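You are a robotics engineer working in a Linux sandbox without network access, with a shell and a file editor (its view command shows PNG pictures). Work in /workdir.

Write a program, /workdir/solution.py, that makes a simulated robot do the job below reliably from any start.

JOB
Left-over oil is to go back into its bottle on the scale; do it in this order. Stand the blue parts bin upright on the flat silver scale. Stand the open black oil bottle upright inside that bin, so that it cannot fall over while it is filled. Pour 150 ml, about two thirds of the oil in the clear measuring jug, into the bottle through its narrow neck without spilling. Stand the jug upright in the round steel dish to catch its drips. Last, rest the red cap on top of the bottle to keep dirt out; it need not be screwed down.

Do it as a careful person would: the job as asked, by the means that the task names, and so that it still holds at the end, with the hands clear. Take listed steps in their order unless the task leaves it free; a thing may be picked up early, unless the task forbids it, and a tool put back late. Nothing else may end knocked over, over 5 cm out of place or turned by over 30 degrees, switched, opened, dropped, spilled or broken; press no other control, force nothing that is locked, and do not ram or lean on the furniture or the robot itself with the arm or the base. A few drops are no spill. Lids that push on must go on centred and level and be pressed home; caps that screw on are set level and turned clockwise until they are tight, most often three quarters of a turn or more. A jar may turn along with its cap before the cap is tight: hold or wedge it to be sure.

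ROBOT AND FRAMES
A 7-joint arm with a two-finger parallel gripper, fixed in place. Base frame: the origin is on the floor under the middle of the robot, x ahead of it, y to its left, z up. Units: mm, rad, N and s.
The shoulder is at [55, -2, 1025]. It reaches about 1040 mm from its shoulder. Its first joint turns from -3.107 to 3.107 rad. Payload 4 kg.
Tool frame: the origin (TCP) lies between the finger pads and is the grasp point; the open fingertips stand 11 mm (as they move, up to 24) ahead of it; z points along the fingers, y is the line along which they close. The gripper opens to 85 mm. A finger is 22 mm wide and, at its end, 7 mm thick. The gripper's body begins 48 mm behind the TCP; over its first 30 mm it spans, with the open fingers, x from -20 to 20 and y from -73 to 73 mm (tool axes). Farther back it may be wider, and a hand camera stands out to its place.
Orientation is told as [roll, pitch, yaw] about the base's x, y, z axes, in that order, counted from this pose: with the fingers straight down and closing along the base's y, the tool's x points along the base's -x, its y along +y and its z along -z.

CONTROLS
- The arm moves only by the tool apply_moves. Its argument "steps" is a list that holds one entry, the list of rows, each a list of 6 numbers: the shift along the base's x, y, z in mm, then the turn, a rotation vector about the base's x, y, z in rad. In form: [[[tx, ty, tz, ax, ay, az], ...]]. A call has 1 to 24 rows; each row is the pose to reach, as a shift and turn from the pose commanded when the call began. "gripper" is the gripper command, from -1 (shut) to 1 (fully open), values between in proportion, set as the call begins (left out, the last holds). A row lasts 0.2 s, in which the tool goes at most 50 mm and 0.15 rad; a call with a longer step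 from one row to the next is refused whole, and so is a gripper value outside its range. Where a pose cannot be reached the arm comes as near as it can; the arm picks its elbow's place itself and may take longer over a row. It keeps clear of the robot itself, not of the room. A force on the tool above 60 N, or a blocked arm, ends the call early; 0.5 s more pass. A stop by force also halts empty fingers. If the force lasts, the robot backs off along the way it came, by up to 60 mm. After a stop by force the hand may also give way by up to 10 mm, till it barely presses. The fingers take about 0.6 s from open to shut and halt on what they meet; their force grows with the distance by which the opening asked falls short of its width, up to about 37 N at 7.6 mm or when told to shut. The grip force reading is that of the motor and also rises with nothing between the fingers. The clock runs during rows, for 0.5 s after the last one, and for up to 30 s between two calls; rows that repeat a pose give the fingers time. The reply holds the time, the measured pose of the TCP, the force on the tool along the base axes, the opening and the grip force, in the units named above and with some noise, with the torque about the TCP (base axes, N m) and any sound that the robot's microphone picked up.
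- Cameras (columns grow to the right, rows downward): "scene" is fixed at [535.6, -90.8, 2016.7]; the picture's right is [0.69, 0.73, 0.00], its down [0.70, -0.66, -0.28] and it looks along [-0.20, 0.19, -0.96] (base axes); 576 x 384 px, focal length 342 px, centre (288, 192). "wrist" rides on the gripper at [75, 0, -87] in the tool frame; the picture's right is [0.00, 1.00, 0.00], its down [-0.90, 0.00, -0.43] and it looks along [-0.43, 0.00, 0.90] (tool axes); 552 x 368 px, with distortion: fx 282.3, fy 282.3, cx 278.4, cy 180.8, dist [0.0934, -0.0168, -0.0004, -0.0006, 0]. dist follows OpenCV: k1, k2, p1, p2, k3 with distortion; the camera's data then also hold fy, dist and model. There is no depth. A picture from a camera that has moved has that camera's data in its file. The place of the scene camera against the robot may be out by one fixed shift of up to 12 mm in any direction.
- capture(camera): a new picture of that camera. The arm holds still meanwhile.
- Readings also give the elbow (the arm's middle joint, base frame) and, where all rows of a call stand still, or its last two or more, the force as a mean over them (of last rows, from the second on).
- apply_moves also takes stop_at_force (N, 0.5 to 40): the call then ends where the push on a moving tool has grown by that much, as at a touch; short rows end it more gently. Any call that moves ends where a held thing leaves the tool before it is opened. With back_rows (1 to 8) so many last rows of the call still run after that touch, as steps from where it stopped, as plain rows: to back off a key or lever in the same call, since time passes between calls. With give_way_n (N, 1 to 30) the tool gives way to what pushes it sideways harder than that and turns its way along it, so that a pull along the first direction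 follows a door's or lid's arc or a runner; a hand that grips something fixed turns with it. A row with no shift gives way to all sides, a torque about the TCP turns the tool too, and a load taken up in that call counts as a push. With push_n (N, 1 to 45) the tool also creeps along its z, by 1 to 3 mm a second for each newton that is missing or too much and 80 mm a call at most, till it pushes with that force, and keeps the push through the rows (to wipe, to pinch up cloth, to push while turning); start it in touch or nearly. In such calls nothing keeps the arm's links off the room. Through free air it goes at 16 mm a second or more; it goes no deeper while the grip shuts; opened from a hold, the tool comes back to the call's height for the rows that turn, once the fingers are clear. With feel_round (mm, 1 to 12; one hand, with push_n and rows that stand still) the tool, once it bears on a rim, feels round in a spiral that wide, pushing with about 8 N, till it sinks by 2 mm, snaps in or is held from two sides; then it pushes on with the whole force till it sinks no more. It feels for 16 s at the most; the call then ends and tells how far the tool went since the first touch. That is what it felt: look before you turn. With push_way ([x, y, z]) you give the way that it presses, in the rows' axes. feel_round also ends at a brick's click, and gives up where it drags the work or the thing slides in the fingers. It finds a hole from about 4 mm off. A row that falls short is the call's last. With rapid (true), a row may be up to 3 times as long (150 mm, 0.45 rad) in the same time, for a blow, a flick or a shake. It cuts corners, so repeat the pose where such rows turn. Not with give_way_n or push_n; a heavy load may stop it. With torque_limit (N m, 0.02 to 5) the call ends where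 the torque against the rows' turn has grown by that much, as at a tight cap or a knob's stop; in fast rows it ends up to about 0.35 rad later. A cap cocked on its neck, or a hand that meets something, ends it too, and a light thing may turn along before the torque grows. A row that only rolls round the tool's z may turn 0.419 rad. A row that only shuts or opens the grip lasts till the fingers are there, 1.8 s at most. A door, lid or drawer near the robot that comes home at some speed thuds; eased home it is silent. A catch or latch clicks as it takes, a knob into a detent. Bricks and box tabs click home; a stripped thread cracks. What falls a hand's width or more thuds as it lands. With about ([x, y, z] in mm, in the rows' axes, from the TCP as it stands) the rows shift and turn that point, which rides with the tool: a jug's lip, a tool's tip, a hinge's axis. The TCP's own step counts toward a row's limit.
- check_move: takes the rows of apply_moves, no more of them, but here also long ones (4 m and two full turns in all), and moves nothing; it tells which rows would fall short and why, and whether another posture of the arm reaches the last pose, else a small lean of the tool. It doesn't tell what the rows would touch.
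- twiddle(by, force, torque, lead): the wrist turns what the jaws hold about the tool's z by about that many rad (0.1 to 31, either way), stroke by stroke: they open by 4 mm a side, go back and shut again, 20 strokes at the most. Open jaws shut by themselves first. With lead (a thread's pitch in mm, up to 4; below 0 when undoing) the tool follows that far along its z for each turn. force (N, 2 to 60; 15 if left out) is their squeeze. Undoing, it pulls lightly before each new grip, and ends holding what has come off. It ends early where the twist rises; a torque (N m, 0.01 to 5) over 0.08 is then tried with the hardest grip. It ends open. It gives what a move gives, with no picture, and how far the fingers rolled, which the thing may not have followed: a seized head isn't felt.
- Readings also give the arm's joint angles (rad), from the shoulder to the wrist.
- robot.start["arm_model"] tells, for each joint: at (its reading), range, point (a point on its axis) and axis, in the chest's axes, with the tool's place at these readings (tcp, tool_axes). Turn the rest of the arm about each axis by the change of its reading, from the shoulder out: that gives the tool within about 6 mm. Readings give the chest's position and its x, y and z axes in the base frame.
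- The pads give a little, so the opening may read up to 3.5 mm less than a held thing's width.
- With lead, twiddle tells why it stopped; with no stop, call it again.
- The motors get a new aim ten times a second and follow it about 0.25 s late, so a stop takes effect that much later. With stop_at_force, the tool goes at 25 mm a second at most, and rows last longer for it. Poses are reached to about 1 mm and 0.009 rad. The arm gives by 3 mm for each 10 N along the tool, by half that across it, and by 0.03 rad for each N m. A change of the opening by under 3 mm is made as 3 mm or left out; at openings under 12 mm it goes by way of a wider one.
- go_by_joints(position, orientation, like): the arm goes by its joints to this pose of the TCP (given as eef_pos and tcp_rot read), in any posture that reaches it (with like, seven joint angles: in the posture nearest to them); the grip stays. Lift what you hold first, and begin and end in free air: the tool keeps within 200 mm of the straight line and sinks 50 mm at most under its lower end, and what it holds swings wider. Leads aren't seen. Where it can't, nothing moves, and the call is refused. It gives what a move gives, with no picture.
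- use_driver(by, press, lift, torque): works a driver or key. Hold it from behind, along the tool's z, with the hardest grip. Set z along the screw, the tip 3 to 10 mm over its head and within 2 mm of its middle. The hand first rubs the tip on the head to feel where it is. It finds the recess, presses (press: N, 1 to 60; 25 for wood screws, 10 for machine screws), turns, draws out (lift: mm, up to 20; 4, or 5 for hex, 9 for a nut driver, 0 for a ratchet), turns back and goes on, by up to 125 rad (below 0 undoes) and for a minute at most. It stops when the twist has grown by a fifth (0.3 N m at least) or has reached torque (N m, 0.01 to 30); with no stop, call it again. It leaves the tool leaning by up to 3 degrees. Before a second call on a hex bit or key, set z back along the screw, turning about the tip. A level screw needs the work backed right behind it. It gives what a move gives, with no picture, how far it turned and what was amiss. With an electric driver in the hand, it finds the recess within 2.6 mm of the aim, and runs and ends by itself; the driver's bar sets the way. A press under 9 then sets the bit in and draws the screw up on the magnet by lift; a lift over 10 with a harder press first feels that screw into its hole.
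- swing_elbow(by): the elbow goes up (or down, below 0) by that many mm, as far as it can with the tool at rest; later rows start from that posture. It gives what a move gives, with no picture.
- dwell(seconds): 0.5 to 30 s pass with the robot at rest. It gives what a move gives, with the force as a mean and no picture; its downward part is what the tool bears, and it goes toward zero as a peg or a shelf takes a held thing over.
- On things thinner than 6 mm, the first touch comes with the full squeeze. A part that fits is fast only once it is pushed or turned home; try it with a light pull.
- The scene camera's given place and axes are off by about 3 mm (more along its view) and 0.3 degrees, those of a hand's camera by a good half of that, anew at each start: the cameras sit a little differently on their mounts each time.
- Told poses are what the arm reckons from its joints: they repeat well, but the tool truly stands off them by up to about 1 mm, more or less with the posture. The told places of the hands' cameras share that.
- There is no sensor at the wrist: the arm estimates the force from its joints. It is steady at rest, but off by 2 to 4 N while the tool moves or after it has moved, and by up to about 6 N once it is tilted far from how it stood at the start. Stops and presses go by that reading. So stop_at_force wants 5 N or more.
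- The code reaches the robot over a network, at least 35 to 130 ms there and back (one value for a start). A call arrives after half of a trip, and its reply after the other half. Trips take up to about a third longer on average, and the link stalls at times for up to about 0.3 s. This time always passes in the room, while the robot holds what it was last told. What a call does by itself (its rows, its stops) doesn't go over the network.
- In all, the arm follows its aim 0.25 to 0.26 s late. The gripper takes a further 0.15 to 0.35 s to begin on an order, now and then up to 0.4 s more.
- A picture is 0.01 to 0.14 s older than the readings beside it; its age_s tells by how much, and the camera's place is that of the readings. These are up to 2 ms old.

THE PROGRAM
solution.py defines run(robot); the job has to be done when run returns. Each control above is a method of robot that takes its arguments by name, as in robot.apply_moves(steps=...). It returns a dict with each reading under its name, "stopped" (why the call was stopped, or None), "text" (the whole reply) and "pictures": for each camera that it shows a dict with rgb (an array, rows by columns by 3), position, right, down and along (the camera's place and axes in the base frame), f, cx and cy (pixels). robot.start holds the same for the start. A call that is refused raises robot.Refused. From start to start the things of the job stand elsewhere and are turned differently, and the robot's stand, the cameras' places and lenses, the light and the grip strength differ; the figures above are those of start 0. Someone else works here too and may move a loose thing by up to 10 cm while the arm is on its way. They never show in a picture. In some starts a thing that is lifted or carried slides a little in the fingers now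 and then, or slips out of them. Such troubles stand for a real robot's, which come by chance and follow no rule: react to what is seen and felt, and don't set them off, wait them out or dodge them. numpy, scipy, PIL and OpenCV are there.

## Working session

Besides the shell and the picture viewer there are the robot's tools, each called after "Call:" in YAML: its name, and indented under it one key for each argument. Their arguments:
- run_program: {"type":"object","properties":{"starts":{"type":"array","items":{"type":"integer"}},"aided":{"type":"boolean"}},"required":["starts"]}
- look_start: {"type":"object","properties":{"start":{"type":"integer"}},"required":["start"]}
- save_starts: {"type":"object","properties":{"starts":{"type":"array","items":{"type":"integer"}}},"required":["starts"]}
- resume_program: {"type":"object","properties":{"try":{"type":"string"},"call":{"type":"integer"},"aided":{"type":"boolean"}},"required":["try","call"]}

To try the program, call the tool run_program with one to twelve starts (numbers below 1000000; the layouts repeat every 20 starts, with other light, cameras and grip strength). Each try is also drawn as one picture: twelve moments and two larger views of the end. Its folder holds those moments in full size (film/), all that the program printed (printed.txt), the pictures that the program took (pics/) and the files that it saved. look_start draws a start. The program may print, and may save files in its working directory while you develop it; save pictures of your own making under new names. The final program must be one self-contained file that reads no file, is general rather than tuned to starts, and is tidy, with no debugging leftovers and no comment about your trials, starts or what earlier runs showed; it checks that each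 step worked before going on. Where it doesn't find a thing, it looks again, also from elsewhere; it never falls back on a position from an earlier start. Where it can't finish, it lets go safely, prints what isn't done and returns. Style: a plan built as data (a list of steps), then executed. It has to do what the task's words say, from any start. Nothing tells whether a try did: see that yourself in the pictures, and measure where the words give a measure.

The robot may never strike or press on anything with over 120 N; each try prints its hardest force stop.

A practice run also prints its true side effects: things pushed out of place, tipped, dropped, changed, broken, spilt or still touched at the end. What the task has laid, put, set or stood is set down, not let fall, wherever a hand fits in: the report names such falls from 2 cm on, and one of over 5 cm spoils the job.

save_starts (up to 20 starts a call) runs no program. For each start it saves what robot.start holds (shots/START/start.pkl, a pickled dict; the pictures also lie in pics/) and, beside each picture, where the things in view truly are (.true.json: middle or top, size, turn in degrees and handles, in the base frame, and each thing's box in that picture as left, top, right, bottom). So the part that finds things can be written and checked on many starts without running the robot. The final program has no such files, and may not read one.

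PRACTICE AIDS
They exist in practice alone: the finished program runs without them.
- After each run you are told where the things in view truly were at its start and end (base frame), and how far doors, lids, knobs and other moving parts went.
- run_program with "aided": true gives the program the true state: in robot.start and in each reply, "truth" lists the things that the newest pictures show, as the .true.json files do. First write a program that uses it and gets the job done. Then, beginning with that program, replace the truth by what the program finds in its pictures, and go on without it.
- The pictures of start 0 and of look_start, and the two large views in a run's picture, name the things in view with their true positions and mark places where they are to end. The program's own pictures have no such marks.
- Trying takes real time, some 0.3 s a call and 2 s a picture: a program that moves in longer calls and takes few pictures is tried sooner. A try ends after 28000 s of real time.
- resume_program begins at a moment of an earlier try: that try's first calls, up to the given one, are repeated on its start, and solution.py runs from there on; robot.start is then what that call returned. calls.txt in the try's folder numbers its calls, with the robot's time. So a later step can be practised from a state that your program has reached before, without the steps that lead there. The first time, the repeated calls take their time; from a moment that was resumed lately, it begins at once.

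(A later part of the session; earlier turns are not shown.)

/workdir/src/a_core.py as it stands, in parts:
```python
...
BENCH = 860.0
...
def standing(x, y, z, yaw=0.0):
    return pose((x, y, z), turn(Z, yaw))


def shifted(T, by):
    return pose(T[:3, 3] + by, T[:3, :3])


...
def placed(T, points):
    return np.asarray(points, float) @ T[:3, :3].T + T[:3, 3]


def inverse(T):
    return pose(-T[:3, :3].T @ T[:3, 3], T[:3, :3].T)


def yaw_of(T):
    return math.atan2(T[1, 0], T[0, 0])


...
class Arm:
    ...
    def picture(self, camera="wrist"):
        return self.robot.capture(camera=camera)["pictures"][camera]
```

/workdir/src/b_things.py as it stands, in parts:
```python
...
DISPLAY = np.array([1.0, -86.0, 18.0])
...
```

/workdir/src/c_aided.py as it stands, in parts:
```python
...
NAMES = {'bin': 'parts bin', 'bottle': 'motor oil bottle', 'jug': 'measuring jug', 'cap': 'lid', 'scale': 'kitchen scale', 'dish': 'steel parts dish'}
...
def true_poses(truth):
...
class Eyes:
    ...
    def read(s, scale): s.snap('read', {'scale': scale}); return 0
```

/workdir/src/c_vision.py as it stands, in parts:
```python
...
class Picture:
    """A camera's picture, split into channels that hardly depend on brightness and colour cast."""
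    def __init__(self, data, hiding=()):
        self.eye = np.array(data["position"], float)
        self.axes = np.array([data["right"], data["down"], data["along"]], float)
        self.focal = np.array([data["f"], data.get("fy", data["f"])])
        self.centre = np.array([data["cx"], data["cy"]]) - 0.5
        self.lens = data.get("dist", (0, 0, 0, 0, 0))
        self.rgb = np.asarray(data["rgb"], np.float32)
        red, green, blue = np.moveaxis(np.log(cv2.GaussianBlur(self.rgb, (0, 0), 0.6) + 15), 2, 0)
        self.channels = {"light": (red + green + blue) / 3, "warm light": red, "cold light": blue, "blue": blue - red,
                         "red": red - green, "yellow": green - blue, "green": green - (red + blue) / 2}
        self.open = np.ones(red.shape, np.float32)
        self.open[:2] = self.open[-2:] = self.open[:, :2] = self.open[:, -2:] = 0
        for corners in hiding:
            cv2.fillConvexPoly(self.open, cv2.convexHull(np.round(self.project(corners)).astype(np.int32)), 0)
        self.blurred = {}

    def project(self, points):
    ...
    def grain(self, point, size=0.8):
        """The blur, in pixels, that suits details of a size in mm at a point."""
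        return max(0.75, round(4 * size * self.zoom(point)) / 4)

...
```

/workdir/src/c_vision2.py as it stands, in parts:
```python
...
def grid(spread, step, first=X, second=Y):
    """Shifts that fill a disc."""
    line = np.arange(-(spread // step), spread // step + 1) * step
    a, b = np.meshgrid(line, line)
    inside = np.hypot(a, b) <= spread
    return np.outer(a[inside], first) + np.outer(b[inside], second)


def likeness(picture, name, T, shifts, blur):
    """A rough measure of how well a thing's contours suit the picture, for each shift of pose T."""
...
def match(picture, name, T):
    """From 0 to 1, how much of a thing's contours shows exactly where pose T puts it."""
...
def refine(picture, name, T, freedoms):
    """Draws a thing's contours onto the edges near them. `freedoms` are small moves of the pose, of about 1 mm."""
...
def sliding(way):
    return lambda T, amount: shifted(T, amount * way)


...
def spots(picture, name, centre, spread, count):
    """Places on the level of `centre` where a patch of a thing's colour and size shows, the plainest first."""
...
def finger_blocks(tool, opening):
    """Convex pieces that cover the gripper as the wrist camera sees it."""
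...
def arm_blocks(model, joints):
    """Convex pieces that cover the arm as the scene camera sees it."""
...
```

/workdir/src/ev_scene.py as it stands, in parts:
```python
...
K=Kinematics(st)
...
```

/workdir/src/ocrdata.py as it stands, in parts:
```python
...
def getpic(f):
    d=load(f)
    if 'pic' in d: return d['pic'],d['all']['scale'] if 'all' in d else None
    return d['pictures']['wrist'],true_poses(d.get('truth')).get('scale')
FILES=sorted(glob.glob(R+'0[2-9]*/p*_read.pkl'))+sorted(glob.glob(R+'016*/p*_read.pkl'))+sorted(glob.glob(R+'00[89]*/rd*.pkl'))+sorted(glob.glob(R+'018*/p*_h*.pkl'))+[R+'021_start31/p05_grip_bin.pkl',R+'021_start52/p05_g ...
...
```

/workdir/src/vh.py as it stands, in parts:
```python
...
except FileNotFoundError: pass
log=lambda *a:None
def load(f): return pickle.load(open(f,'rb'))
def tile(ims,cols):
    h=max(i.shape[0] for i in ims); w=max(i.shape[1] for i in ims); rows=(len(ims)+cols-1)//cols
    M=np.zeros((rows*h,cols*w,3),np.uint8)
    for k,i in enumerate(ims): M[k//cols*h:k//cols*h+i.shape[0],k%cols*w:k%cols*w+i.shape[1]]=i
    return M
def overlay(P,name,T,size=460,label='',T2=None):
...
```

View /tmp/v/a.png

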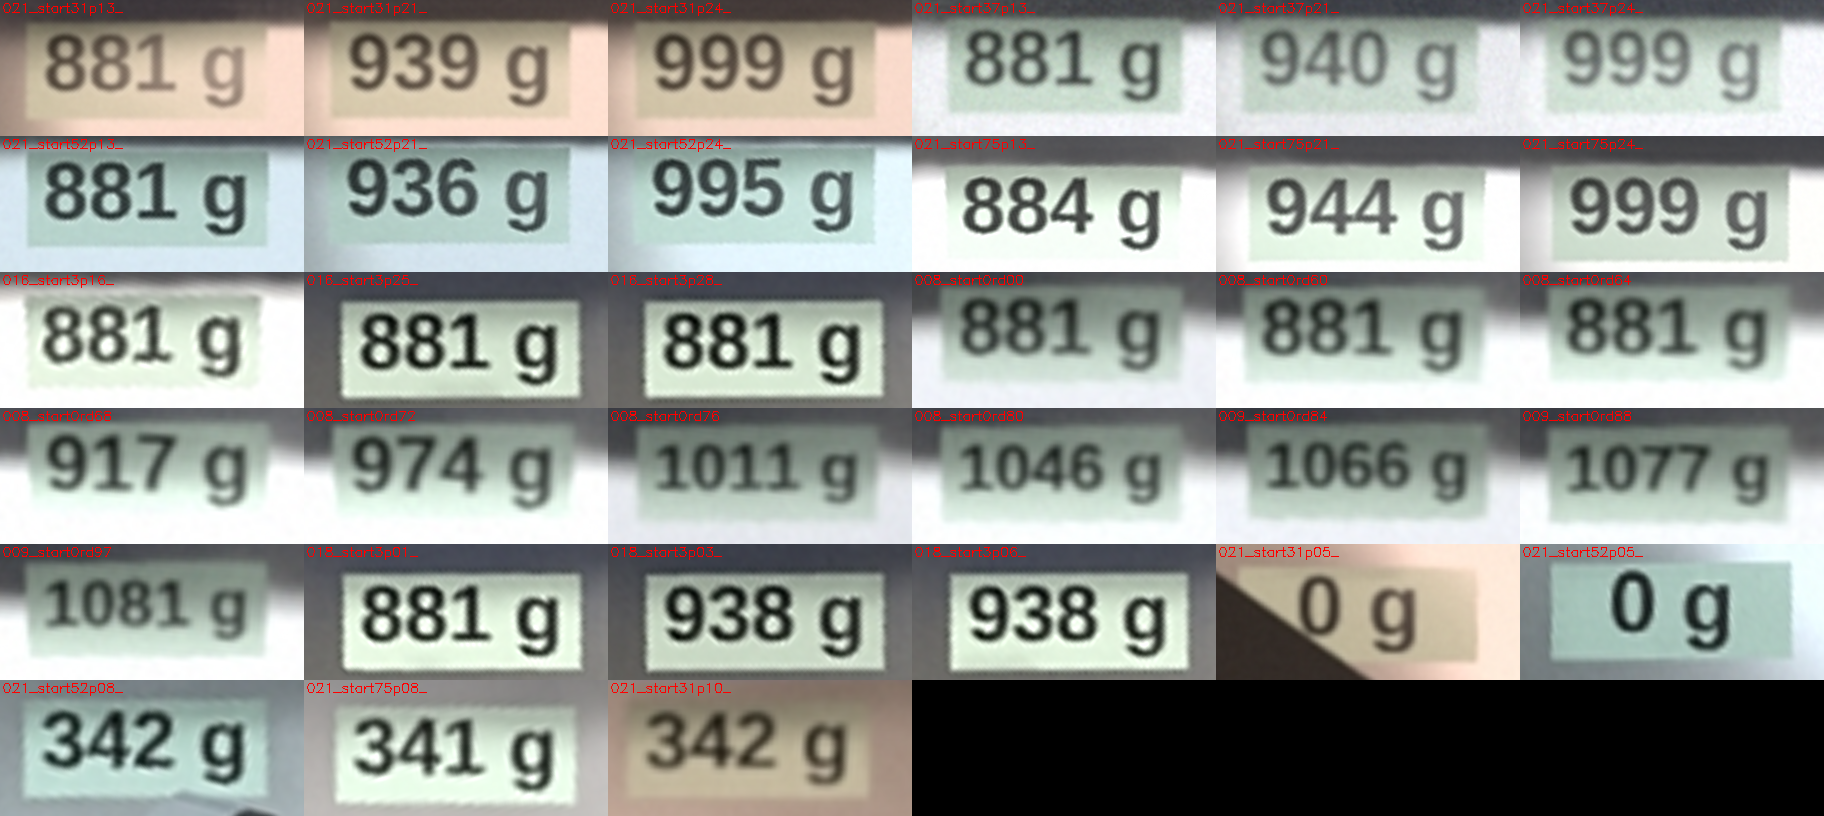

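```bash
cd /workdir/src && cat > c_ocr.py <<'EOF'


# ---------------------------------------------------------------- reading the display

# Bold sans-serif signs as the path of a pen (x, y, x, y, ...), in hundredths of the type size.
SIGNS = {
    "0": (28, 5, 16, 9, 11, 24, 11, 46, 16, 60, 28, 64, 40, 60, 45, 46, 45, 24, 40, 9, 28, 5),
    "1": (10, 51, 29, 64, 30, 5, 11, 5, 48, 5),
    "2": (11, 52, 16, 61, 28, 64, 40, 61, 44, 50, 38, 39, 16, 18, 10, 6, 46, 5),
    "3": (11, 54, 17, 62, 28, 64, 40, 61, 43, 51, 38, 39, 25, 36, 40, 32, 45, 20, 40, 8, 28, 4, 15, 7, 10, 16),
    "4": (39, 5, 39, 64, 34, 63, 7, 20, 50, 19),
    "5": (44, 64, 14, 64, 12, 35, 22, 41, 32, 42, 43, 36, 46, 23, 40, 8, 28, 4, 15, 7, 10, 14),
    "6": (44, 56, 38, 63, 29, 64, 17, 58, 11, 44, 11, 25, 17, 9, 29, 4, 41, 9, 45, 22, 41, 36, 30, 41, 19, 37, 12, 27),
    "7": (9, 63, 46, 63, 32, 40, 24, 20, 22, 5),
    "8": (28, 36, 16, 40, 12, 51, 17, 62, 28, 65, 39, 62, 44, 51, 40, 40, 28, 36, 15, 32, 10, 20, 15, 7, 28, 4, 41, 7,
          46, 20, 41, 32, 28, 36),
    "9": (12, 13, 18, 6, 27, 5, 39, 11, 45, 25, 45, 44, 39, 60, 27, 65, 15, 60, 11, 47, 15, 33, 26, 28, 37, 32, 44, 42),
    "g": (46, 38, 38, 47, 26, 49, 15, 43, 11, 27, 15, 11, 26, 5, 38, 8, 47, 18, 47, 48, 47, 2, 42, -12, 29, -16, 14, -10),
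}
PEN, DIGIT_PITCH, SPACE_PITCH = 12, 55.6, 27.8
TEXT_WIDTH = 51.0     # on the display, in mm
TYPE_SIZE = 50        # in pixels, as the text is drawn to be compared


def drawn_sign(sign, blur):
    sheet = np.zeros((104, 64), np.uint8)
    path = np.reshape(SIGNS[sign], (-1, 2)) * (1, -1) + (4, 78)
    cv2.polylines(sheet, [path], False, 255, PEN)
    sheet = cv2.GaussianBlur(sheet.astype(np.float32), (0, 0), blur)
    return cv2.resize(sheet[8:] if sign == "g" else sheet[2:86], None, fx=0.5, fy=0.5, interpolation=cv2.INTER_AREA)


def ink_on_display(picture, scale, size):
    """The dark strokes on and round the display, seen square on, for a type size in mm."""
    across, up = np.arange(-38, 38, size / TYPE_SIZE), np.arange(19, -19, -size / TYPE_SIZE)
    pixels = picture.project(placed(scale, DISPLAY + across[:, None] * X + up[:, None, None] * Y))
    grey = cv2.remap(picture.rgb.mean(2), pixels.astype(np.float32), None, cv2.INTER_CUBIC)
    paper = cv2.morphologyEx(cv2.GaussianBlur(grey, (0, 0), 1.5), cv2.MORPH_CLOSE, np.ones((17, 17)))
    return 1 - grey / np.maximum(paper, 10)


def reading(picture, scale, digits, blur):
    """(fit, lead over the next best digit, grams) on the assumption that the display shows so many digits."""
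    size = TEXT_WIDTH / (digits * DIGIT_PITCH + SPACE_PITCH + 61) * 100
    ink = ink_on_display(picture, scale, size)
    fits = {sign: cv2.dilate(cv2.matchTemplate(ink, drawn_sign(sign, blur), cv2.TM_CCOEFF_NORMED), np.ones((1, 3)))
            for sign in SIGNS}
    starts = [round(k * DIGIT_PITCH / 2) for k in range(digits)] + [round((digits * DIGIT_PITCH + SPACE_PITCH) / 2)]
    rows, columns = fits["g"].shape[0] - 3, fits["g"].shape[1] - starts[-1]
    cells = np.array([[fits[str(d)][:rows, x:x + columns] for d in range(10)] for x in starts[:-1]])
    total = cells.max(1).sum(0) + fits["g"][3:, starts[-1]:]
    row, column = np.unravel_index(total.argmax(), total.shape)
    cells = cells[..., row, column]
    ranked = np.sort(cells, 1)
    lead = (1 - ranked[:, -2]) / (1 - ranked[:, -1])
    return ranked[:, -1].min(), lead.min(), int("".join(map(str, cells.argmax(1))))
EOF
sed -i "s#^log=lambda#exec(open('/workdir/src/c_ocr.py').read())\nlog=lambda#" vh.py
cat > ev_ocr.py <<'EOF'
exec(open('/workdir/src/ocrdata.py').read().split("if __name__")[0])
LAB=[881,939,999,881,940,999,881,936,995,884,944,999,881,881,881,881,881,881,917,974,1011,1046,1066,1077,1081,881,938,938,0,0,342,341,342]
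S0=true_poses(json.load(open('/workdir/shots/0/pics/000_scene.true.json'))['things'])['scale']
DATA=[]
for f,l in zip(FILES,LAB):
    pic,S=getpic(f)
    if l: DATA.append((f,Picture(pic),S0 if S is None else S,l))
if __name__=='__main__':
  for f,P,S,l in DATA:
    r=sorted([reading(P,S,n,b)+(b,) for n in (3,4) for b in (2,3.5,5)],reverse=True)
    other=max(x[0] for x in r if len(str(x[2]))!=len(str(l)))
    print(f[14:33],l,r[0][2],'ok' if l==r[0][2] else 'WRONG',round(float(r[0][0]),2),round(float(r[0][1]),2),r[0][3],round(float(other),2))
EOF
python3 ev_ocr.py
```

```text
021_start31/p13_rea 881 881 ok 0.9 2.34 2 0.36
021_start31/p21_rea 939 939 ok 0.94 3.17 2 0.38
021_start31/p24_rea 999 999 ok 0.93 2.51 2 0.33
021_start37/p13_rea 881 881 ok 0.92 2.52 2 0.38
021_start37/p21_rea 940 940 ok 0.89 2.44 2 0.4
021_start37/p24_rea 999 999 ok 0.93 2.93 2 0.3
021_start52/p13_rea 881 881 ok 0.9 2.05 2 0.38
021_start52/p21_rea 936 936 ok 0.92 1.93 2 0.35
021_start52/p24_rea 995 995 ok 0.91 2.62 2 0.26
021_start75/p13_rea 884 884 ok 0.89 1.95 2 0.36
021_start75/p21_rea 944 944 ok 0.91 2.58 2 0.31
021_start75/p24_rea 999 999 ok 0.93 2.81 2 0.27
016_start3/p16_read 881 881 ok 0.9 2.4 2 0.39
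016_start3/p25_read 881 881 ok 0.92 2.38 2 0.39
016_start3/p28_read 881 881 ok 0.94 2.81 2 0.4
008_start0/rd00.pkl 881 881 ok 0.91 2.24 3.5 0.41
008_start0/rd60.pkl 881 881 ok 0.91 2.35 2 0.42
008_start0/rd64.pkl 881 881 ok 0.91 2.14 2 0.41
008_start0/rd68.pkl 917 917 ok 0.92 2.36 3.5 0.3
008_start0/rd72.pkl 974 974 ok 0.9 2.44 3.5 0.32
008_start0/rd76.pkl 1011 1011 ok 0.93 4.04 5 0.54
008_start0/rd80.pkl 1046 1046 ok 0.9 2.07 3.5 0.56
009_start0/rd84.pkl 1066 1066 ok 0.89 1.73 3.5 0.34
009_start0/rd88.pkl 1077 1077 ok 0.91 4.42 3.5 0.48
009_start0/rd97.pkl 1081 1081 ok 0.91 2.16 3.5 0.54
018_start3/p01_h16. 881 881 ok 0.91 2.43 2 0.41
018_start3/p03_h6.p 938 938 ok 0.93 2.27 2 0.38
018_start3/p06_hNon 938 938 ok 0.92 2.26 2 0.37
021_start52/p08_fin 342 342 ok 0.92 3.75 2 0.15
021_start75/p08_fin 341 341 ok 0.92 3.49 3.5 0.15
021_start31/p10_gri 342 342 ok 0.93 4.34 3.5 0.13
```

```bash
cd /workdir/src && cat > tune_ocr.py <<'EOF'
exec(open('/workdir/src/ev_ocr.py').read().split("if __name__")[0])
cells={k:[] for k in SIGNS}
for f,P,S,l in DATA:
    n=len(str(l)); size=TEXT_WIDTH/(n*DIGIT_PITCH+SPACE_PITCH+61)*100; ink=ink_on_display(P,S,size)
    blur=max((reading(P,S,n,b)[0],b) for b in (2,3.5,5))[1]
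    starts=[round(k*DIGIT_PITCH/2) for k in range(n)]+[round((n*DIGIT_PITCH+SPACE_PITCH)/2)]; txt=str(l)+'g'
    F=[cv2.matchTemplate(ink,drawn_sign(s,blur),cv2.TM_CCOEFF_NORMED) for s in txt]
    rows,cols=F[-1].shape[0]-3,F[-1].shape[1]-starts[-1]
    tot=sum(f_[:rows,x:x+cols] for f_,x in zip(F[:-1],starts))+F[-1][3:,starts[-1]:]
    r,c=np.unravel_index(tot.argmax(),tot.shape)
    for s,x in zip(txt,starts):
        h,w=drawn_sign(s,blur).shape; rr=r+3*(s=='g'); cells[s].append((blur,ink[rr:rr+h,c+x-1:c+x+w+1].copy()))
for s in SIGNS:
    def sc():
        T={b:drawn_sign(s,b) for b in (2,3.5,5)}
        return np.mean([cv2.matchTemplate(im,T[b],cv2.TM_CCOEFF_NORMED).max() for b,im in cells[s]])
    v=list(SIGNS[s]); v0=list(v); best=b0=sc()
    for it in range(4):
        for i in range(len(v)):
            for d in (-1,1):
                v[i]+=d; SIGNS[s]=tuple(v); x=sc()
                if x>best+2e-4 and abs(v[i]-v0[i])<=3: best=x
                else: v[i]-=d; SIGNS[s]=tuple(v)
    print(f'    "{s}": {SIGNS[s]},'); print(s,len(cells[s]),round(b0,3),round(best,3),file=sys.stderr)
EOF
python3 tune_ocr.py > /tmp/v/signs.txt; cat /tmp/v/signs.txt; python3 - <<'EOF'
s=open('/workdir/src/c_ocr.py').read()
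a=s.index('SIGNS = {')+10; b=s.index('}\nPEN')
s=s[:a]+open('/tmp/v/signs.txt').read()+s[b:]
open('/workdir/src/c_ocr.py','w').write(s)
EOF
cat > x1.py <<'EOF'
exec(open('/workdir/src/ev_ocr.py').read().split("if __name__")[0])
rng=np.random.default_rng(0)
for sig,noise in ((0,0),(0.8,4),(1.3,6),(1.8,8)):
  out=[]
  for f,P,S,l in DATA:
    keep=P.rgb
    if sig: P.rgb=(cv2.GaussianBlur(keep,(0,0),sig)+rng.normal(0,noise,keep.shape)).astype(np.float32)
    r=sorted([reading(P,S@standing(*rng.uniform(-2,2,2),0,rng.uniform(-.02,.02)),n,b)+(b,) for n in (3,4) for b in (2,3.5,5,7)],reverse=True)[0]; P.rgb=keep
    out.append((r[0],r[1],r[2]==l))
    if r[2]!=l: print('  wrong',l,r)
  o=np.array(out); print(sig,noise,o[:,2].mean(),np.percentile(o[:,0],[0,20,50]).round(2),np.percentile(o[:,1],[0,20,50]).round(2))
EOF
python3 x1.py
```

```text
Traceback (most recent call last):
  File "/workdir/src/tune_ocr.py", line 1, in <module>
    exec(open('/workdir/src/ev_ocr.py').read().split("if __name__")[0])
    ~~~~^^^^^^^^^^^^^^^^^^^^^^^^^^^^^^^^^^^^^^^^^^^^^^^^^^^^^^^^^^^^^^^
  File "<string>", line 1
    exec(open('/workdir/src/ocrdata.py').read().split("
                                                      ^
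SyntaxError: unterminated string literal (detected at line 1)
Traceback (most recent call last):
  File "/workdir/src/x1.py", line 1, in <module>
    exec(open('/workdir/src/ev_ocr.py').read().split("if __name__")[0])
    ~~~~^^^^^^^^^^^^^^^^^^^^^^^^^^^^^^^^^^^^^^^^^^^^^^^^^^^^^^^^^^^^^^^
  File "<string>", line 1
    exec(open('/workdir/src/ocrdata.py').read().split("
                                                      ^
SyntaxError: unterminated string literal (detected at line 1)
```

```bash
cd /workdir/src && cat > /tmp/v/signs0.txt <<'EOF'
    "0": (28, 5, 16, 9, 11, 24, 11, 46, 16, 60, 28, 64, 40, 60, 45, 46, 45, 24, 40, 9, 28, 5),
    "1": (10, 51, 29, 64, 30, 5, 11, 5, 48, 5),
    "2": (11, 52, 16, 61, 28, 64, 40, 61, 44, 50, 38, 39, 16, 18, 10, 6, 46, 5),
    "3": (11, 54, 17, 62, 28, 64, 40, 61, 43, 51, 38, 39, 25, 36, 40, 32, 45, 20, 40, 8, 28, 4, 15, 7, 10, 16),
    "4": (39, 5, 39, 64, 34, 63, 7, 20, 50, 19),
    "5": (44, 64, 14, 64, 12, 35, 22, 41, 32, 42, 43, 36, 46, 23, 40, 8, 28, 4, 15, 7, 10, 14),
    "6": (44, 56, 38, 63, 29, 64, 17, 58, 11, 44, 11, 25, 17, 9, 29, 4, 41, 9, 45, 22, 41, 36, 30, 41, 19, 37, 12, 27),
    "7": (9, 63, 46, 63, 32, 40, 24, 20, 22, 5),
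    "8": (28, 36, 16, 40, 12, 51, 17, 62, 28, 65, 39, 62, 44, 51, 40, 40, 28, 36, 15, 32, 10, 20, 15, 7, 28, 4, 41, 7, 46, 20, 41, 32, 28, 36),
    "9": (12, 13, 18, 6, 27, 5, 39, 11, 45, 25, 45, 44, 39, 60, 27, 65, 15, 60, 11, 47, 15, 33, 26, 28, 37, 32, 44, 42),
    "g": (46, 38, 38, 47, 26, 49, 15, 43, 11, 27, 15, 11, 26, 5, 38, 8, 47, 18, 47, 48, 47, 2, 42, -12, 29, -16, 14, -10),
EOF
cat > setsigns.py <<'EOF'
import sys
s=open('/workdir/src/c_ocr.py').read(); t=open(sys.argv[1]).read(); assert t.count('\n')==11
a=s.index('SIGNS = {')+10; b=s.index('}\nPEN')
open('/workdir/src/c_ocr.py','w').write(s[:a]+t+s[b:])
EOF
python3 setsigns.py /tmp/v/signs0.txt; sed -i '1s/split("if __name__")/split("\\nif __name__")/' tune_ocr.py x1.py; python3 tune_ocr.py > /tmp/v/signs.txt; cat /tmp/v/signs.txt; python3 setsigns.py /tmp/v/signs.txt; python3 x1.py
```

```text
    "0": (28, 5, 16, 9, 11, 23, 11, 46, 16, 60, 28, 64, 39, 59, 45, 46, 45, 24, 39, 10, 28, 5),
    "1": (12, 54, 30, 65, 30, 5, 14, 5, 45, 6),
    "2": (11, 55, 15, 61, 28, 64, 40, 60, 44, 48, 39, 38, 16, 18, 8, 6, 45, 5),
    "3": (10, 55, 17, 62, 29, 65, 40, 61, 45, 51, 37, 37, 26, 35, 39, 32, 47, 20, 41, 7, 28, 4, 15, 7, 9, 15),
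    "4": (40, 3, 40, 64, 34, 63, 4, 21, 49, 19),
    "5": (43, 66, 12, 66, 12, 37, 21, 40, 31, 42, 44, 36, 48, 23, 40, 8, 28, 6, 16, 7, 10, 15),
    "6": (44, 58, 38, 62, 28, 64, 16, 58, 10, 44, 9, 25, 16, 8, 30, 3, 42, 9, 48, 23, 40, 34, 29, 38, 19, 37, 12, 27),
    "7": (9, 63, 47, 62, 33, 39, 24, 20, 21, 4),
    "8": (27, 35, 16, 40, 10, 52, 16, 62, 28, 65, 40, 62, 45, 52, 37, 38, 26, 36, 17, 35, 8, 19, 15, 7, 28, 4, 41, 7, 47, 20, 38, 34, 29, 37),
    "9": (11, 12, 18, 6, 28, 4, 40, 10, 45, 24, 45, 44, 40, 60, 26, 65, 14, 61, 9, 46, 14, 33, 26, 30, 38, 32, 44, 42),
    "g": (46, 38, 38, 46, 25, 49, 14, 43, 10, 28, 15, 10, 25, 5, 38, 8, 47, 17, 48, 48, 49, 1, 43, -13, 28, -16, 14, -11),
0 0 1.0 [0.89 0.92 0.93] [2.06 2.58 3.13]
0.8 4 1.0 [0.79 0.87 0.91] [1.3  2.11 2.95]
  wrong 974 (np.float32(0.76652855), np.float32(1.1876247), 971, 7)
1.3 6 0.9677419 [0.56 0.69 0.82] [1.01 1.21 1.65]
  wrong 881 (np.float32(0.5307266), np.float32(1.12766), 771, 7)
  wrong 881 (np.float32(0.4811981), np.float32(1.0044413), 891, 7)
  wrong 881 (np.float32(0.47718012), np.float32(1.0730251), 771, 7)
  wrong 917 (np.float32(0.7662588), np.float32(1.324068), 717, 7)
  wrong 974 (np.float32(0.6870053), np.float32(1.0191951), 171, 7)
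  wrong 1011 (np.float32(0.5386705), np.float32(1.0718697), 377, 5)
  wrong 1046 (np.float32(0.51563096), np.float32(1.0420282), 1546, 7)
  wrong 1066 (np.float32(0.39726853), np.float32(1.0517738), 1068, 7)
  wrong 1077 (np.float32(0.57835704), np.float32(1.1162927), 1777, 7)
  wrong 342 (np.float32(0.7662668), np.float32(1.4320648), 347, 7)
1.8 8 0.67741936 [0.39 0.54 0.71] [1.   1.06 1.26]0 6 0.948 0.951
1 20 0.92 0.943
2 2 0.952 0.965
3 7 0.938 0.958
4 9 0.912 0.928
5 1 0.91 0.95
6 4 0.91 0.944
7 4 0.965 0.971
8 25 0.918 0.94
9 20 0.932 0.951
g 31 0.908 0.929
```

```bash
cd /workdir/src && cat >> c_vision2.py <<'EOF'


def locate_held(picture, name, T, tool):
    """(match, pose) of a thing that may have slid between the pads from where it was thought to be."""
    across, closing, along = tool[:3, :3].T
    shifts = grid(18, 1.5, across, along)
    scores = likeness(picture, name, T, shifts, picture.grain(tool[:3, 3], 1.0))
    T = refine(picture, name, shifted(T, shifts[scores.argmax()]), [sliding(across), sliding(closing), sliding(along)])
    return match(picture, name, T), T
EOF
cat > x1.py <<'EOF'
exec(open('/workdir/src/vh.py').read())
ims=[]
for name in ('jug','cap'):
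  for f in sorted(glob.glob(f'/workdir/runs/02*/p*grip_{name}.pkl')):
    d=load(f); B=d['scene'][name]; t=[t for t in d['truth'] if t['name']==NAMES[name]]
    P=Picture(d['pic'],finger_blocks(d['pose'],d['width'])); s,T=locate_held(P,name,B,d['pose'])
    tr=(placed(inverse(B),t[0]['centre'])-[14*(name=='jug'),0,t[0]['size'][2]/2]).round(1) if t else None
    print(f[14:32],name,round(s,2),placed(inverse(B),T[:3,3]).round(1),'true',tr)
    if name=='jug' and ('start75' in f or 'start37' in f): ims.append(overlay(P,name,B,380,f"{f[18:32]} {s:.2f}",T))
cv2.imwrite('/tmp/v/a.png',tile(ims,4))
EOF
export OMP_NUM_THREADS=1; python3 x1.py;  (python3 ev_scene.py 0 > /tmp/v/e1.txt &  python3 ev_scene.py 1 > /tmp/v/e2.txt; wait); cat /tmp/v/e1.txt /tmp/v/e2.txt
```

```text
021_start31/p18_gr jug 0.12 [ 1.5 -3.1  1.6] true [ 1.7  0.7 -0.3]
021_start31/p19_gr jug 0.21 [ 0.7 -1.6  0.8] true [ 1.4  0.6 -0.8]
021_start31/p20_gr jug 0.07 [0.5 0.8 6.6] true [1.5 0.7 0.4]
021_start31/p22_gr jug 0.13 [ 0.1 -0.6  0.3] true [1.2 1.3 0. ]
021_start31/p23_gr jug 0.07 [ 0.6 -0.7  5.3] true [1.3 1.2 0.5]
021_start31/p25_gr jug 0.14 [-0.3 -1.5  0.2] true [1.4 0.8 0.1]
021_start37/p18_gr jug 0.2 [-1.2  6.  -6.3] true [ 1.3  0.9 -0.2]
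021_start37/p19_gr jug 0.15 [ 2.5  1.  -0.6] true [0.7 0.9 0.4]
021_start37/p20_gr jug 0.02 [-1.2  6.1 13.4] true [0.6 0.5 0.4]
021_start37/p22_gr jug 0.15 [ 3.2 -0.   0. ] true [1.5 1.2 0.2]
021_start37/p23_gr jug 0.02 [-2.2  3.5 15. ] true [ 1.3  1.1 -0.2]
021_start37/p25_gr jug 0.2 [ 0.2  4.  -4. ] true [ 1.3  1.  -0.4]
021_start52/p18_gr jug 0.14 [ 2.5 -2.6  2.6] true [ 0.8 -0.8  0.2]
021_start52/p19_gr jug 0.14 [ 2.4 -0.5  1.5] true [ 1.6 -0.5  0.1]
021_start52/p20_gr jug 0.05 [-2.9 11.4  1.8] true [ 0.8 -0.   0.6]
021_start52/p22_gr jug 0.17 [ 1.9 -0.8  1.4] true [ 0.5 -0.3 -0.8]
021_start52/p23_gr jug 0.04 [  0.3 -14.9   7.8] true [ 1.5 -0.3  0.4]
021_start52/p25_gr jug 0.21 [ 1.9 -2.   1.7] true [ 0.9 -0.4  0.4]
021_start75/p18_gr jug 0.16 [-0.6  1.7 -5.1] true [ 1.3  0.  -0.1]
021_start75/p19_gr jug 0.18 [ 1.3 -4.5 -4.4] true [ 1.3 -2.  -2.4]
021_start75/p20_gr jug 0.02 [-3.8  8.5 10.9] true [ 1.9 -2.2 -2.8]
021_start75/p22_gr jug 0.17 [ 0.5 -2.9 -5. ] true [ 1.4 -1.6 -2.6]
021_start75/p23_gr jug 0.06 [-0.9 -0.5  7.1] true [ 0.9 -0.6 -6.5]
021_start75/p25_gr jug 0.02 [ 1.3  0.1 16.5] true [  1.1   1.3 -17.4]
021_start31/p31_gr cap 0.71 [-1.3 -0.9 -2.2] true [ 0.5 -0.1 -1.1]
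021_start31/p32_gr cap 0.66 [-1.5 -0.   0.3] true [ 0.8 -0.1 -0.3]
021_start37/p31_gr cap 0.72 [ 0.4 -2.1 -6.5] true [ 0.3 -1.4 -0.2]
021_start37/p32_gr cap 0.58 [-0.1  0.5 -3. ] true [ 0.1 -0.7  0.1]
021_start52/p31_gr cap 0.61 [ 1.2  0.5 -0.3] true [ 0.6 -0.2  0.6]
021_start52/p32_gr cap 0.62 [0.6 1.1 0.9] true [ 0.2 -0.4  0.7]
021_start75/p31_gr cap 0.71 [-0.2 -2.2 -3.6] true [0.5 0.5 0.5]
021_start75/p32_gr cap 0.64 [-0.6 -1.1 -1.6] true [0.3 0.5 1.1]
s0       bin 0.80/0.08 10    0| sca 0.77/0.29 11    0| bot 0.56/0.27 13    0| jug 0.48/0.14 15   84| dis 0.47/0.19 13    0| cap 0.77/0.25 13    0| 4.4
s2       bin 0.81/0.17 14    0| sca 0.84/0.29 13   -0| bot 0.56/0.23 14    0| jug 0.47/0.11 14  -54| dis 0.47/0.14 16    0| cap 0.94/0.10 13    0| 4.6
s4       bin 0.79/0.14 12    1| sca 0.73/0.32  8    0| bot 0.55/0.23  9    1| jug 0.39/0.12  9   -1| dis 0.33/0.20 10    0| cap 0.90/0.22 11    0| 4.4
s6       bin 0.60/0.08  3    0| sca 0.90/0.14  3   -0| bot 0.61/0.22  3   -2| jug 0.50/0.11  3   -0| dis 0.60/0.12  3    0| cap 0.96/0.14  3    0| 5.8
s8       bin 0.76/0.09  5    1| sca 0.89/0.35  7   -0| bot 0.74/0.27  5   -1| jug 0.48/0.14  6  -49| dis 0.31/0.16 12    0| cap 0.92/0.13  5    0| 4.6
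s10      bin 0.77/0.20 19    1| sca 0.88/0.30 14    0| bot 0.64/0.26 14    1| jug 0.47/0.12 16    0| dis 0.42/0.20 13    0| cap 0.84/0.14 16    0| 4.4
s12      bin 0.61/0.21  6    0| sca 0.91/0.20  8   -0| bot 0.58/0.29  8   -1| jug 0.46/0.10  9   -0| dis 0.56/0.25 12    0| cap 0.91/0.24  9    0| 5.2
s14      bin 0.61/0.04  6    0| sca 0.92/0.21  7   -0| bot 0.67/0.22  9    0| jug 0.40/0.09  8   -1| dis 0.57/0.14 10    0| cap 0.95/0.19  8    0| 5.4
s16      bin 0.75/0.09  1  180| sca 0.87/0.19  7   -0| bot 0.62/0.31  9   -1| jug 0.37/0.14  8   -0| dis 0.53/0.15 12    0| cap 0.88/0.27  8    0| 5.0
s18      bin 0.71/0.16 17    0| sca 0.82/0.27 13   -0| bot 0.76/0.21 13    0| jug 0.33/0.11 10    3| dis 0.48/0.14 12    0| cap 0.56/0.14 12    0| 4.4
start21  bin 0.81/0.16  8    0| sca 0.76/0.16  2   -0| bot 0.61/0.20  4   -1| jug 0.24/0.09  2   -4| dis 0.49/0.19  1    0| cap 0.93/0.19  4    0| 4.8
start31  bin 0.65/0.13  5    0| sca 0.93/0.12  4   -0| bot 0.54/0.23  3    1| jug 0.46/0.07  4   -0| dis 0.56/0.10  4    0| cap 0.96/0.11  4    0| 5.6
start52  bin 0.77/0.11  7    0| sca 0.85/0.28  4   -0| bot 0.67/0.27  4    1| jug 0.28/0.12  1   -1| dis 0.40/0.19  3    0| cap 0.78/0.19  4    0| 4.6
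s1       bin 0.77/0.08 12   -0| sca 0.81/0.26 12   -0| bot 0.21/0.29 28  -75! jug 0.44/0.12 13    0| dis 0.50/0.12 13    0| cap 0.86/0.15 13    0| 4.8
s3       bin 0.65/0.08  9    0| sca 0.92/0.20  8   -0| bot 0.75/0.23  6    1| jug 0.39/0.09  7   -0| dis 0.53/0.13  6    0| cap 0.92/0.14  8    0| 5.2
s5       bin 0.67/0.20 18   -0| sca 0.87/0.26 17   -0| bot 0.58/0.22 14   -0| jug 0.36/0.07 15   -0| dis 0.62/0.10 17    0| cap 0.88/0.13 17    0| 5.7
s7       bin 0.72/0.23  4    0| sca MISS/0.43        | bot 0.71/0.26  8    0| jug 0.45/0.11 11  -37| dis 0.50/0.09 12    0| cap 0.87/0.17  7    0| 5.8
s9       bin 0.65/0.09  6    0| sca 0.92/0.10  8   -0| bot 0.47/0.21 10   -1| jug 0.54/0.06  9   -1| dis 0.57/0.07 10    0| cap 0.97/0.10  9    0| 5.9
s11      bin 0.74/0.16 16    0| sca 0.84/0.28 14   -0| bot 0.68/0.24 14    1| jug 0.39/0.08 17    1| dis 0.48/0.18 12    0| cap 0.51/0.11 14    0| 4.5
s13      bin 0.68/0.16  4   -0| sca 0.83/0.25  5   -0| bot 0.80/0.30  6   -1| jug 0.32/0.12  6   96| dis 0.57/0.19  7    0| cap 0.62/0.21  5    0| 4.9
s15      bin 0.73/0.08  8   -0| sca 0.84/0.25 10    0| bot 0.58/0.29 10    3| jug 0.35/0.16 12    1| dis 0.43/0.16 14    0| cap 0.92/0.39 12    0| 4.6
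s17      bin 0.74/0.09 20   -1| sca 0.67/0.27 13   -0| bot 0.62/0.19 14    1| jug 0.46/0.10 12    1| dis 0.46/0.14 10    0| cap 0.71/0.21 12   -0| 4.5
s19      bin 0.64/0.03  6    0| sca 0.85/0.13  7   -0| bot 0.83/0.20  8   -0| jug 0.45/0.07  9   -0| dis 0.62/0.11 10    0| cap 0.78/0.12  9    0| 5.1
start26  bin 0.66/0.14  8   -0| sca 0.90/0.32  7   -1| bot 0.77/0.22  6   -1| jug 0.37/0.10  7    2| dis 0.48/0.13  6    0| cap 0.75/0.14  8    0| 4.9
start37  bin 0.60/0.10 10    0| sca 0.92/0.20  6   -0| bot 0.87/0.23  6   -1| jug 0.41/0.09  6   -0| dis 0.54/0.09  4    0| cap 0.92/0.22  6   -0| 5.4
start75  bin 0.69/0.16  9    1| sca 0.89/0.26  8   -0| bot 0.72/0.23  8    0| jug 0.42/0.10  6   -1| dis 0.45/0.14  7    0| cap 0.93/0.18  6    0| 4.7
```

View /tmp/v/a.png

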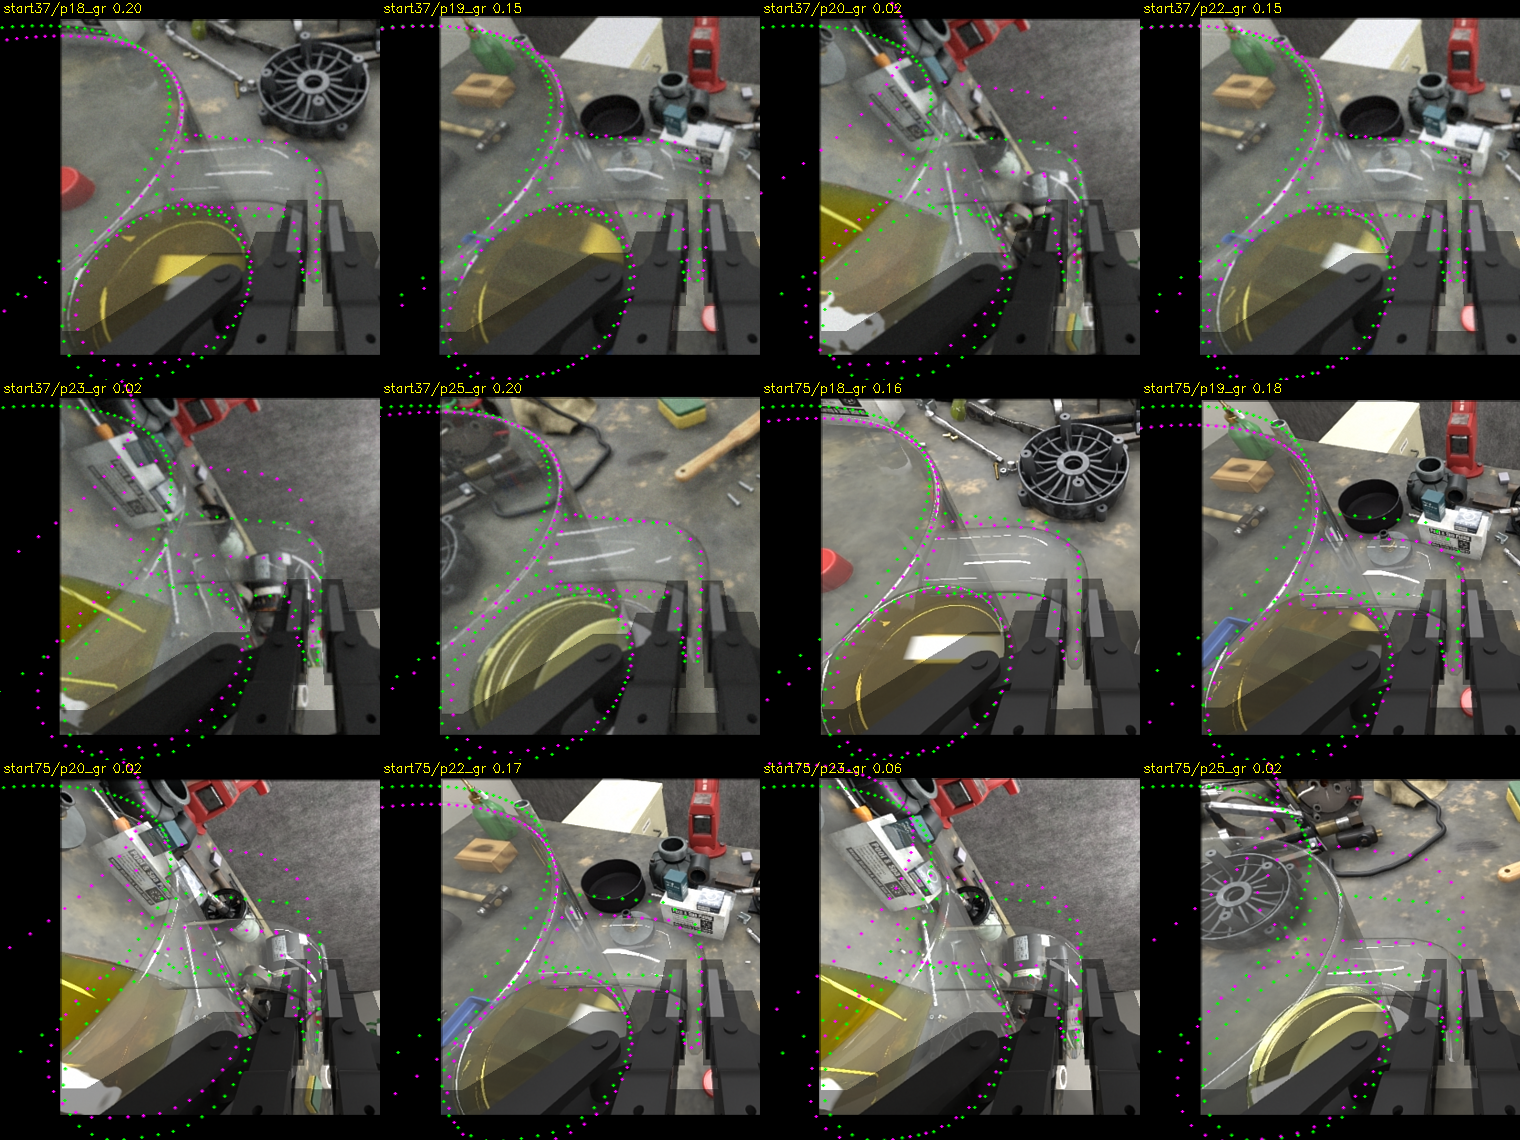

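```bash
cd /workdir/src && python3 - <<'EOF'
s=open('c_vision2.py').read()
s=s[:s.index('\n\ndef locate_held')]
open('c_vision2.py','w').write(s)
EOF
cat > x1.py <<'EOF'
exec(open('/workdir/src/ev_scene.py').read().split("\nif __name__")[0])
c=np.append(K.shoulder[:2],BENCH)
import dataclasses
def report(name):
    o=[]
    for lab,pic,q,tr in items:
        P=Picture(pic,arm_blocks(K,q)); sp=spots(P,name,c,950,30); d=np.linalg.norm((sp-tr[name][:3,3])[:,:2],axis=1); o.append(f'{d.argmin()}:{d.min():.0f}')
    print(name,LOOKS[name].radius,LOOKS[name].height,' '.join(o))
for name in LOOKS: report(name)
for r,h,sz in ((35,110,-0.8),(42,110,-1.2),(35,130,-1.5),(30,130,-1.0)):
    LOOKS['bottle']=dataclasses.replace(LOOKS['bottle'],radius=r,height=h,patch=Cue('warm light',sz)); report('bottle')
EOF
python3 x1.py
```

```text
bin 100 100 0:10 0:25 0:10 0:14 0:14 0:11 0:4 0:17 0:18 0:8 0:17 0:18 0:5 0:17 0:13 0:27 0:11 0:0 0:7 0:4 0:13 0:25 0:8 0:0 0:5 0:8
scale 95 18 0:12 0:8 0:30 0:16 0:12 0:31 0:8 0:98 0:17 0:16 0:8 0:7 0:8 0:23 0:31 0:10 0:19 0:7 0:31 0:4 0:15 0:8 0:7 0:7 0:8 0:10
bottle 42 130 1:28 0:49 2:27 1:13 2:25 0:28 1:5 0:8 1:10 1:16 0:34 0:19 1:2 1:3 0:17 4:31 2:28 0:36 0:22 0:9 0:26 0:10 0:18 0:11 0:18 0:23
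jug 48 25 0:14 0:21 0:14 0:4 0:10 0:19 0:8 0:18 0:4 0:12 0:13 0:12 0:20 0:8 0:12 0:29 0:21 0:17 0:15 0:9 0:21 0:4 0:2 0:9 0:7 0:3
dish 70 20 1:12 4:13 2:19 2:11 2:3 2:15 1:10 2:19 2:11 1:29 1:13 1:11 1:11 2:8 1:21 4:16 2:30 1:13 2:23 1:11 1:1 2:6 1:10 1:9 1:3 2:11
cap 21 15 1:10 1:14 1:14 0:7 1:7 2:24 0:2 0:9 2:6 1:6 2:10 2:6 0:7 2:4 1:7 2:5 0:7 1:8 2:17 2:4 1:2 2:6 0:6 1:8 2:10 1:7
bottle 35 110 0:41 1:40 0:43 1:2 12:40 0:27 1:13 0:23 1:20 1:19 0:35 0:32 1:17 1:11 1:15 5:40 3:21 0:50 1:28 0:1 0:43 0:10 0:6 0:1 0:33 0:20
bottle 42 110 1:28 3:32 1:36 1:3 3:37 0:28 1:9 0:15 1:22 1:17 1:34 0:19 1:10 1:3 0:17 6:42 2:19 0:44 1:30 0:3 0:32 1:5 0:7 0:2 1:29 1:23
bottle 35 130 3:31 2:34 1:34 1:2 3:35 0:19 1:6 1:16 3:20 1:19 2:35 0:23 1:17 1:11 1:15 7:40 4:21 0:36 1:28 0:1 0:33 1:10 0:6 0:1 1:24 1:20
bottle 30 130 1:34 2:38 1:39 1:11 3:37 0:19 1:12 0:23 2:23 2:15 1:36 0:27 1:23 1:14 1:16 2:40 3:22 3:36 1:26 0:6 0:37 0:7 0:5 0:2 0:25 0:18
```

```bash
cd /workdir/src && cat fake.py; cat ../runs/021_start26/printed.txt; tail -12 ../runs/021_start26/calls.txt; cat ../runs/021_start75/log.txt | grep -v choose; python3 - <<'EOF'
exec(open('/workdir/src/vh.py').read())
for n in range(20):
    tr=true_poses(json.load(open(f'/workdir/shots/{n}/pics/000_scene.true.json'))['things']); S=inverse(tr['scale'])
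    print(n,'robot',placed(S,[0,0,0])[:2].round(),round(math.degrees(-yaw_of(tr['scale']))),' '.join(f"{k} {(S@T)[:2,3].round()} {math.degrees(yaw_of(S@T)):.0f}" for k,T in tr.items() if k!='scale'))
EOF
```

```text
# kinematic stand-in for the robot, to try the planner offline
import sys, pickle, json, time, math, numpy as np, os
os.chdir('/tmp'); 
src=''.join(open('/workdir/src/'+f).read() for f in ('a_core.py','b_things.py','c_aided.py','d_job.py'))
exec(src)
class Fake:
    def __init__(s,n,jit=0,rng=None):
        s.start=pickle.load(open(f'/workdir/shots/{n}/start.pkl','rb')); s.start['truth']=json.load(open(f'/workdir/shots/{n}/pics/000_scene.true.json'))['things']
        s.K=Kinematics(s.start); s.q=np.array([s.start['joint angles']]); s.w=85; s.t=0; s.worst=0; s.T=true_poses(s.start['truth']); s.held=None
        s.aim=s.cur()
    def cur(s): at,R,_,_=s.K.forward(s.q); return pose(at[0],R[0])
    def rep(s,stopped=None):
        T=s.cur(); return {'eef_pos':T[:3,3].tolist(),'tcp_rot':Rotation.from_matrix(T[:3,:3]@TOOL_DOWN).as_euler('xyz').tolist(),'joint angles':s.q[0].tolist(),'width':s.w,'stopped':stopped}
    def apply_moves(s,steps,gripper=None,stop_at_force=None):
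        A=s.cur(); s.t+=.5+.2*len(steps[0]); prev=np.zeros(6); assert len(steps[0])<=24
        if gripper is not None: s.w=(gripper+1)*42.5
        for r in steps[0]:
            r=np.array(r); assert np.linalg.norm((r-prev)[:3])<=50 and np.linalg.norm(Rotation.from_matrix(turn(r[3:],1)@turn(prev[3:],1).T).as_rotvec())<=.15,(r,prev); prev=r
            s.q,c=s.K.track(s.q,pose(A[:3,3]+r[:3],turn(r[3:],1)@A[:3,:3])[None],4); s.worst=max(s.worst,c[0])
            if stop_at_force==6 and r[2]<-25: return s.rep('touch')
        return s.rep()
    def go_by_joints(s,position,orientation,like): s.q=np.array([like]); s.t+=7; return s.rep()
    def dwell(s,seconds): s.t+=seconds; return s.rep()
    def capture(s,camera): return {'truth':[]}
Job.check_grip=lambda s:None
Eyes.find=lambda s,name,near,scene: near
for n in map(int,sys.argv[1:]):
    L=[]; log=lambda *a: L.append(a)
    f=Fake(n); t=time.time(); run(f)
    print(n,'sim',round(f.t),'cpu',round(time.time()-t),'worst',round(f.worst,1),' '.join(f"{a[1].replace('the ','').replace('look at ','L.')}:{a[3]}/{a[4]}" for a in L if a[0]=='choose'))
TROUBLE the arm stopped: stopped in row 5: the held thing left the tool; the commanded pose is now the measured one 0.0 [ 467.  141. 1122.] [-0.75  0.25 -1.23  1.54  0.14  1.23  0.33]
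36 62.3 s capture
37 63.8 s apply_moves
38 67.7 s go_by_joints
39 69.5 s apply_moves
40 70.5 s apply_moves
41 70.7 s capture
42 72.1 s apply_moves
43 74.8 s apply_moves
44 77.4 s apply_moves
45 79.2 s apply_moves
46 79.3 s capture
47 79.4 s capture
grip bin 2.9 [ 0.9  1.3 -1.8] tilt 2 believed 0.3
grip bin 2.9 [ 2.   0.9 -5.4] tilt 2 believed 0.2
touch bin [-1.  -1.2  4.6]
grip bottle 34.9 [ 0.1  0.  -1. ] tilt 0 believed 0.4
grip bottle 33.8 [-0.6  1.2 -6. ] tilt 1 believed 0.5
touch bottle [ 1.4 -0.8  6.6]
grip jug 9.7 [ 1.3  0.  -0.1] tilt 2 believed 2.5
grip jug 9.7 [ 1.3 -2.  -2.4] tilt 1 believed 0.3
grip jug 9.7 [ 1.9 -2.2 -2.8] tilt 69 believed 69.1
nudge True 2.0
grip jug 9.7 [ 1.4 -1.6 -2.6] tilt 1 believed 0.4
grip jug 9.7 [ 0.9 -0.6 -6.5] tilt 74 believed 74.5
nudge True 6.5
grip jug 9.7 [  1.1   1.3 -17.4] tilt 2 believed 0.1
touch jug [ 1.1  1.6 18.4]
grip cap 39.6 [0.5 0.5 0.5] tilt 0 believed 0.2
grip cap 39.6 [0.3 0.5 1.1] tilt 0 believed 0.2
touch cap [-0.1 -0.1 -0.7]
0 robot [  10. -430.] 45 bin [-211.  -10.] 0 bottle [190. -50.] 0 jug [361.   0.] 0 cap [210. 100.] 0 dish [570. -20.] 0
1 robot [ 110. -580.] 45 bin [-209.  -10.] 0 bottle [190. -51.] 0 jug [361.  -0.] 0 cap [211. 100.] 0 dish [570. -20.] 0
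2 robot [ -40. -430.] 45 bin [-209.  -10.] 0 bottle [190. -50.] 0 jug [361.   0.] 0 cap [211. 100.] 0 dish [570. -20.] 0
3 robot [  10. -380.] 45 bin [-210.  -11.] 0 bottle [190. -50.] 0 jug [361.   0.] 0 cap [210. 100.] 0 dish [570. -20.] 0
4 robot [  10. -380.] 45 bin [-210.  -11.] 0 bottle [190. -50.] 0 jug [361.   0.] 0 cap [210. 100.] 0 dish [570. -20.] 0
5 robot [  60. -530.] 45 bin [-210.  -10.] 0 bottle [190. -51.] 0 jug [361.  -0.] 0 cap [211. 100.] 0 dish [570. -20.] 0
6 robot [ -40. -480.] 45 bin [-211.  -10.] 0 bottle [190. -50.] 0 jug [361.   0.] 0 cap [210. 100.] 0 dish [570. -20.] 45
7 robot [  60. -530.] 45 bin [-210.  -10.] 0 bottle [190. -51.] 0 jug [361.  -0.] 0 cap [211. 100.] 0 dish [570. -20.] 0
8 robot [ -40. -480.] 45 bin [-211.  -10.] 0 bottle [190. -50.] 0 jug [361.   0.] 0 cap [210. 100.] 0 dish [570. -20.] 45
9 robot [  10. -380.] 45 bin [-210.  -11.] 0 bottle [190. -50.] 0 jug [361.   0.] 0 cap [210. 100.] 0 dish [570. -20.] 0
10 robot [ -40. -480.] 45 bin [-211.  -10.] 0 bottle [190. -50.] 0 jug [361.   0.] 0 cap [210. 100.] 0 dish [570. -20.] 45
11 robot [ -90. -530.] 45 bin [-210.   -9.] 0 bottle [190. -50.] 0 jug [361.   0.] 0 cap [211. 100.] 0 dish [570. -20.] 45
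12 robot [  59. -430.] 45 bin [-211.  -10.] 0 bottle [190. -49.] 0 jug [360.   1.] 0 cap [209. 100.] 0 dish [570. -20.] 0
13 robot [  60. -480.] 45 bin [-210.  -11.] 0 bottle [190. -50.] 0 jug [361.   0.] 0 cap [210. 100.] 0 dish [570. -20.] 0
14 robot [  11. -530.] 45 bin [-209.  -10.] 0 bottle [191. -50.] 0 jug [361.   0.] 0 cap [211. 100.] 0 dish [571. -19.] 45
15 robot [ -90. -480.] 45 bin [-210.  -11.] 0 bottle [190. -50.] 0 jug [361.   0.] 0 cap [210. 100.] 0 dish [570. -20.] 0
16 robot [  60. -530.] 45 bin [-210.  -10.] 0 bottle [190. -51.] 0 jug [361.  -0.] 0 cap [211. 100.] 0 dish [570. -20.] 0
17 robot [ -40. -580.] 90 bin [-210.  -10.] 0 bottle [190. -50.] 0 jug [361.  -0.] 0 cap [210. 100.] 0 dish [570. -20.] 90
18 robot [  11. -530.] 45 bin [-209.  -10.] 0 bottle [191. -50.] 0 jug [361.   0.] 0 cap [211. 100.] 0 dish [571. -19.] 45
19 robot [ -40. -530.] 45 bin [-211.  -10.] 0 bottle [190. -50.] 0 jug [360.   0.] 0 cap [209. 100.] 0 dish [570. -20.] 45
```

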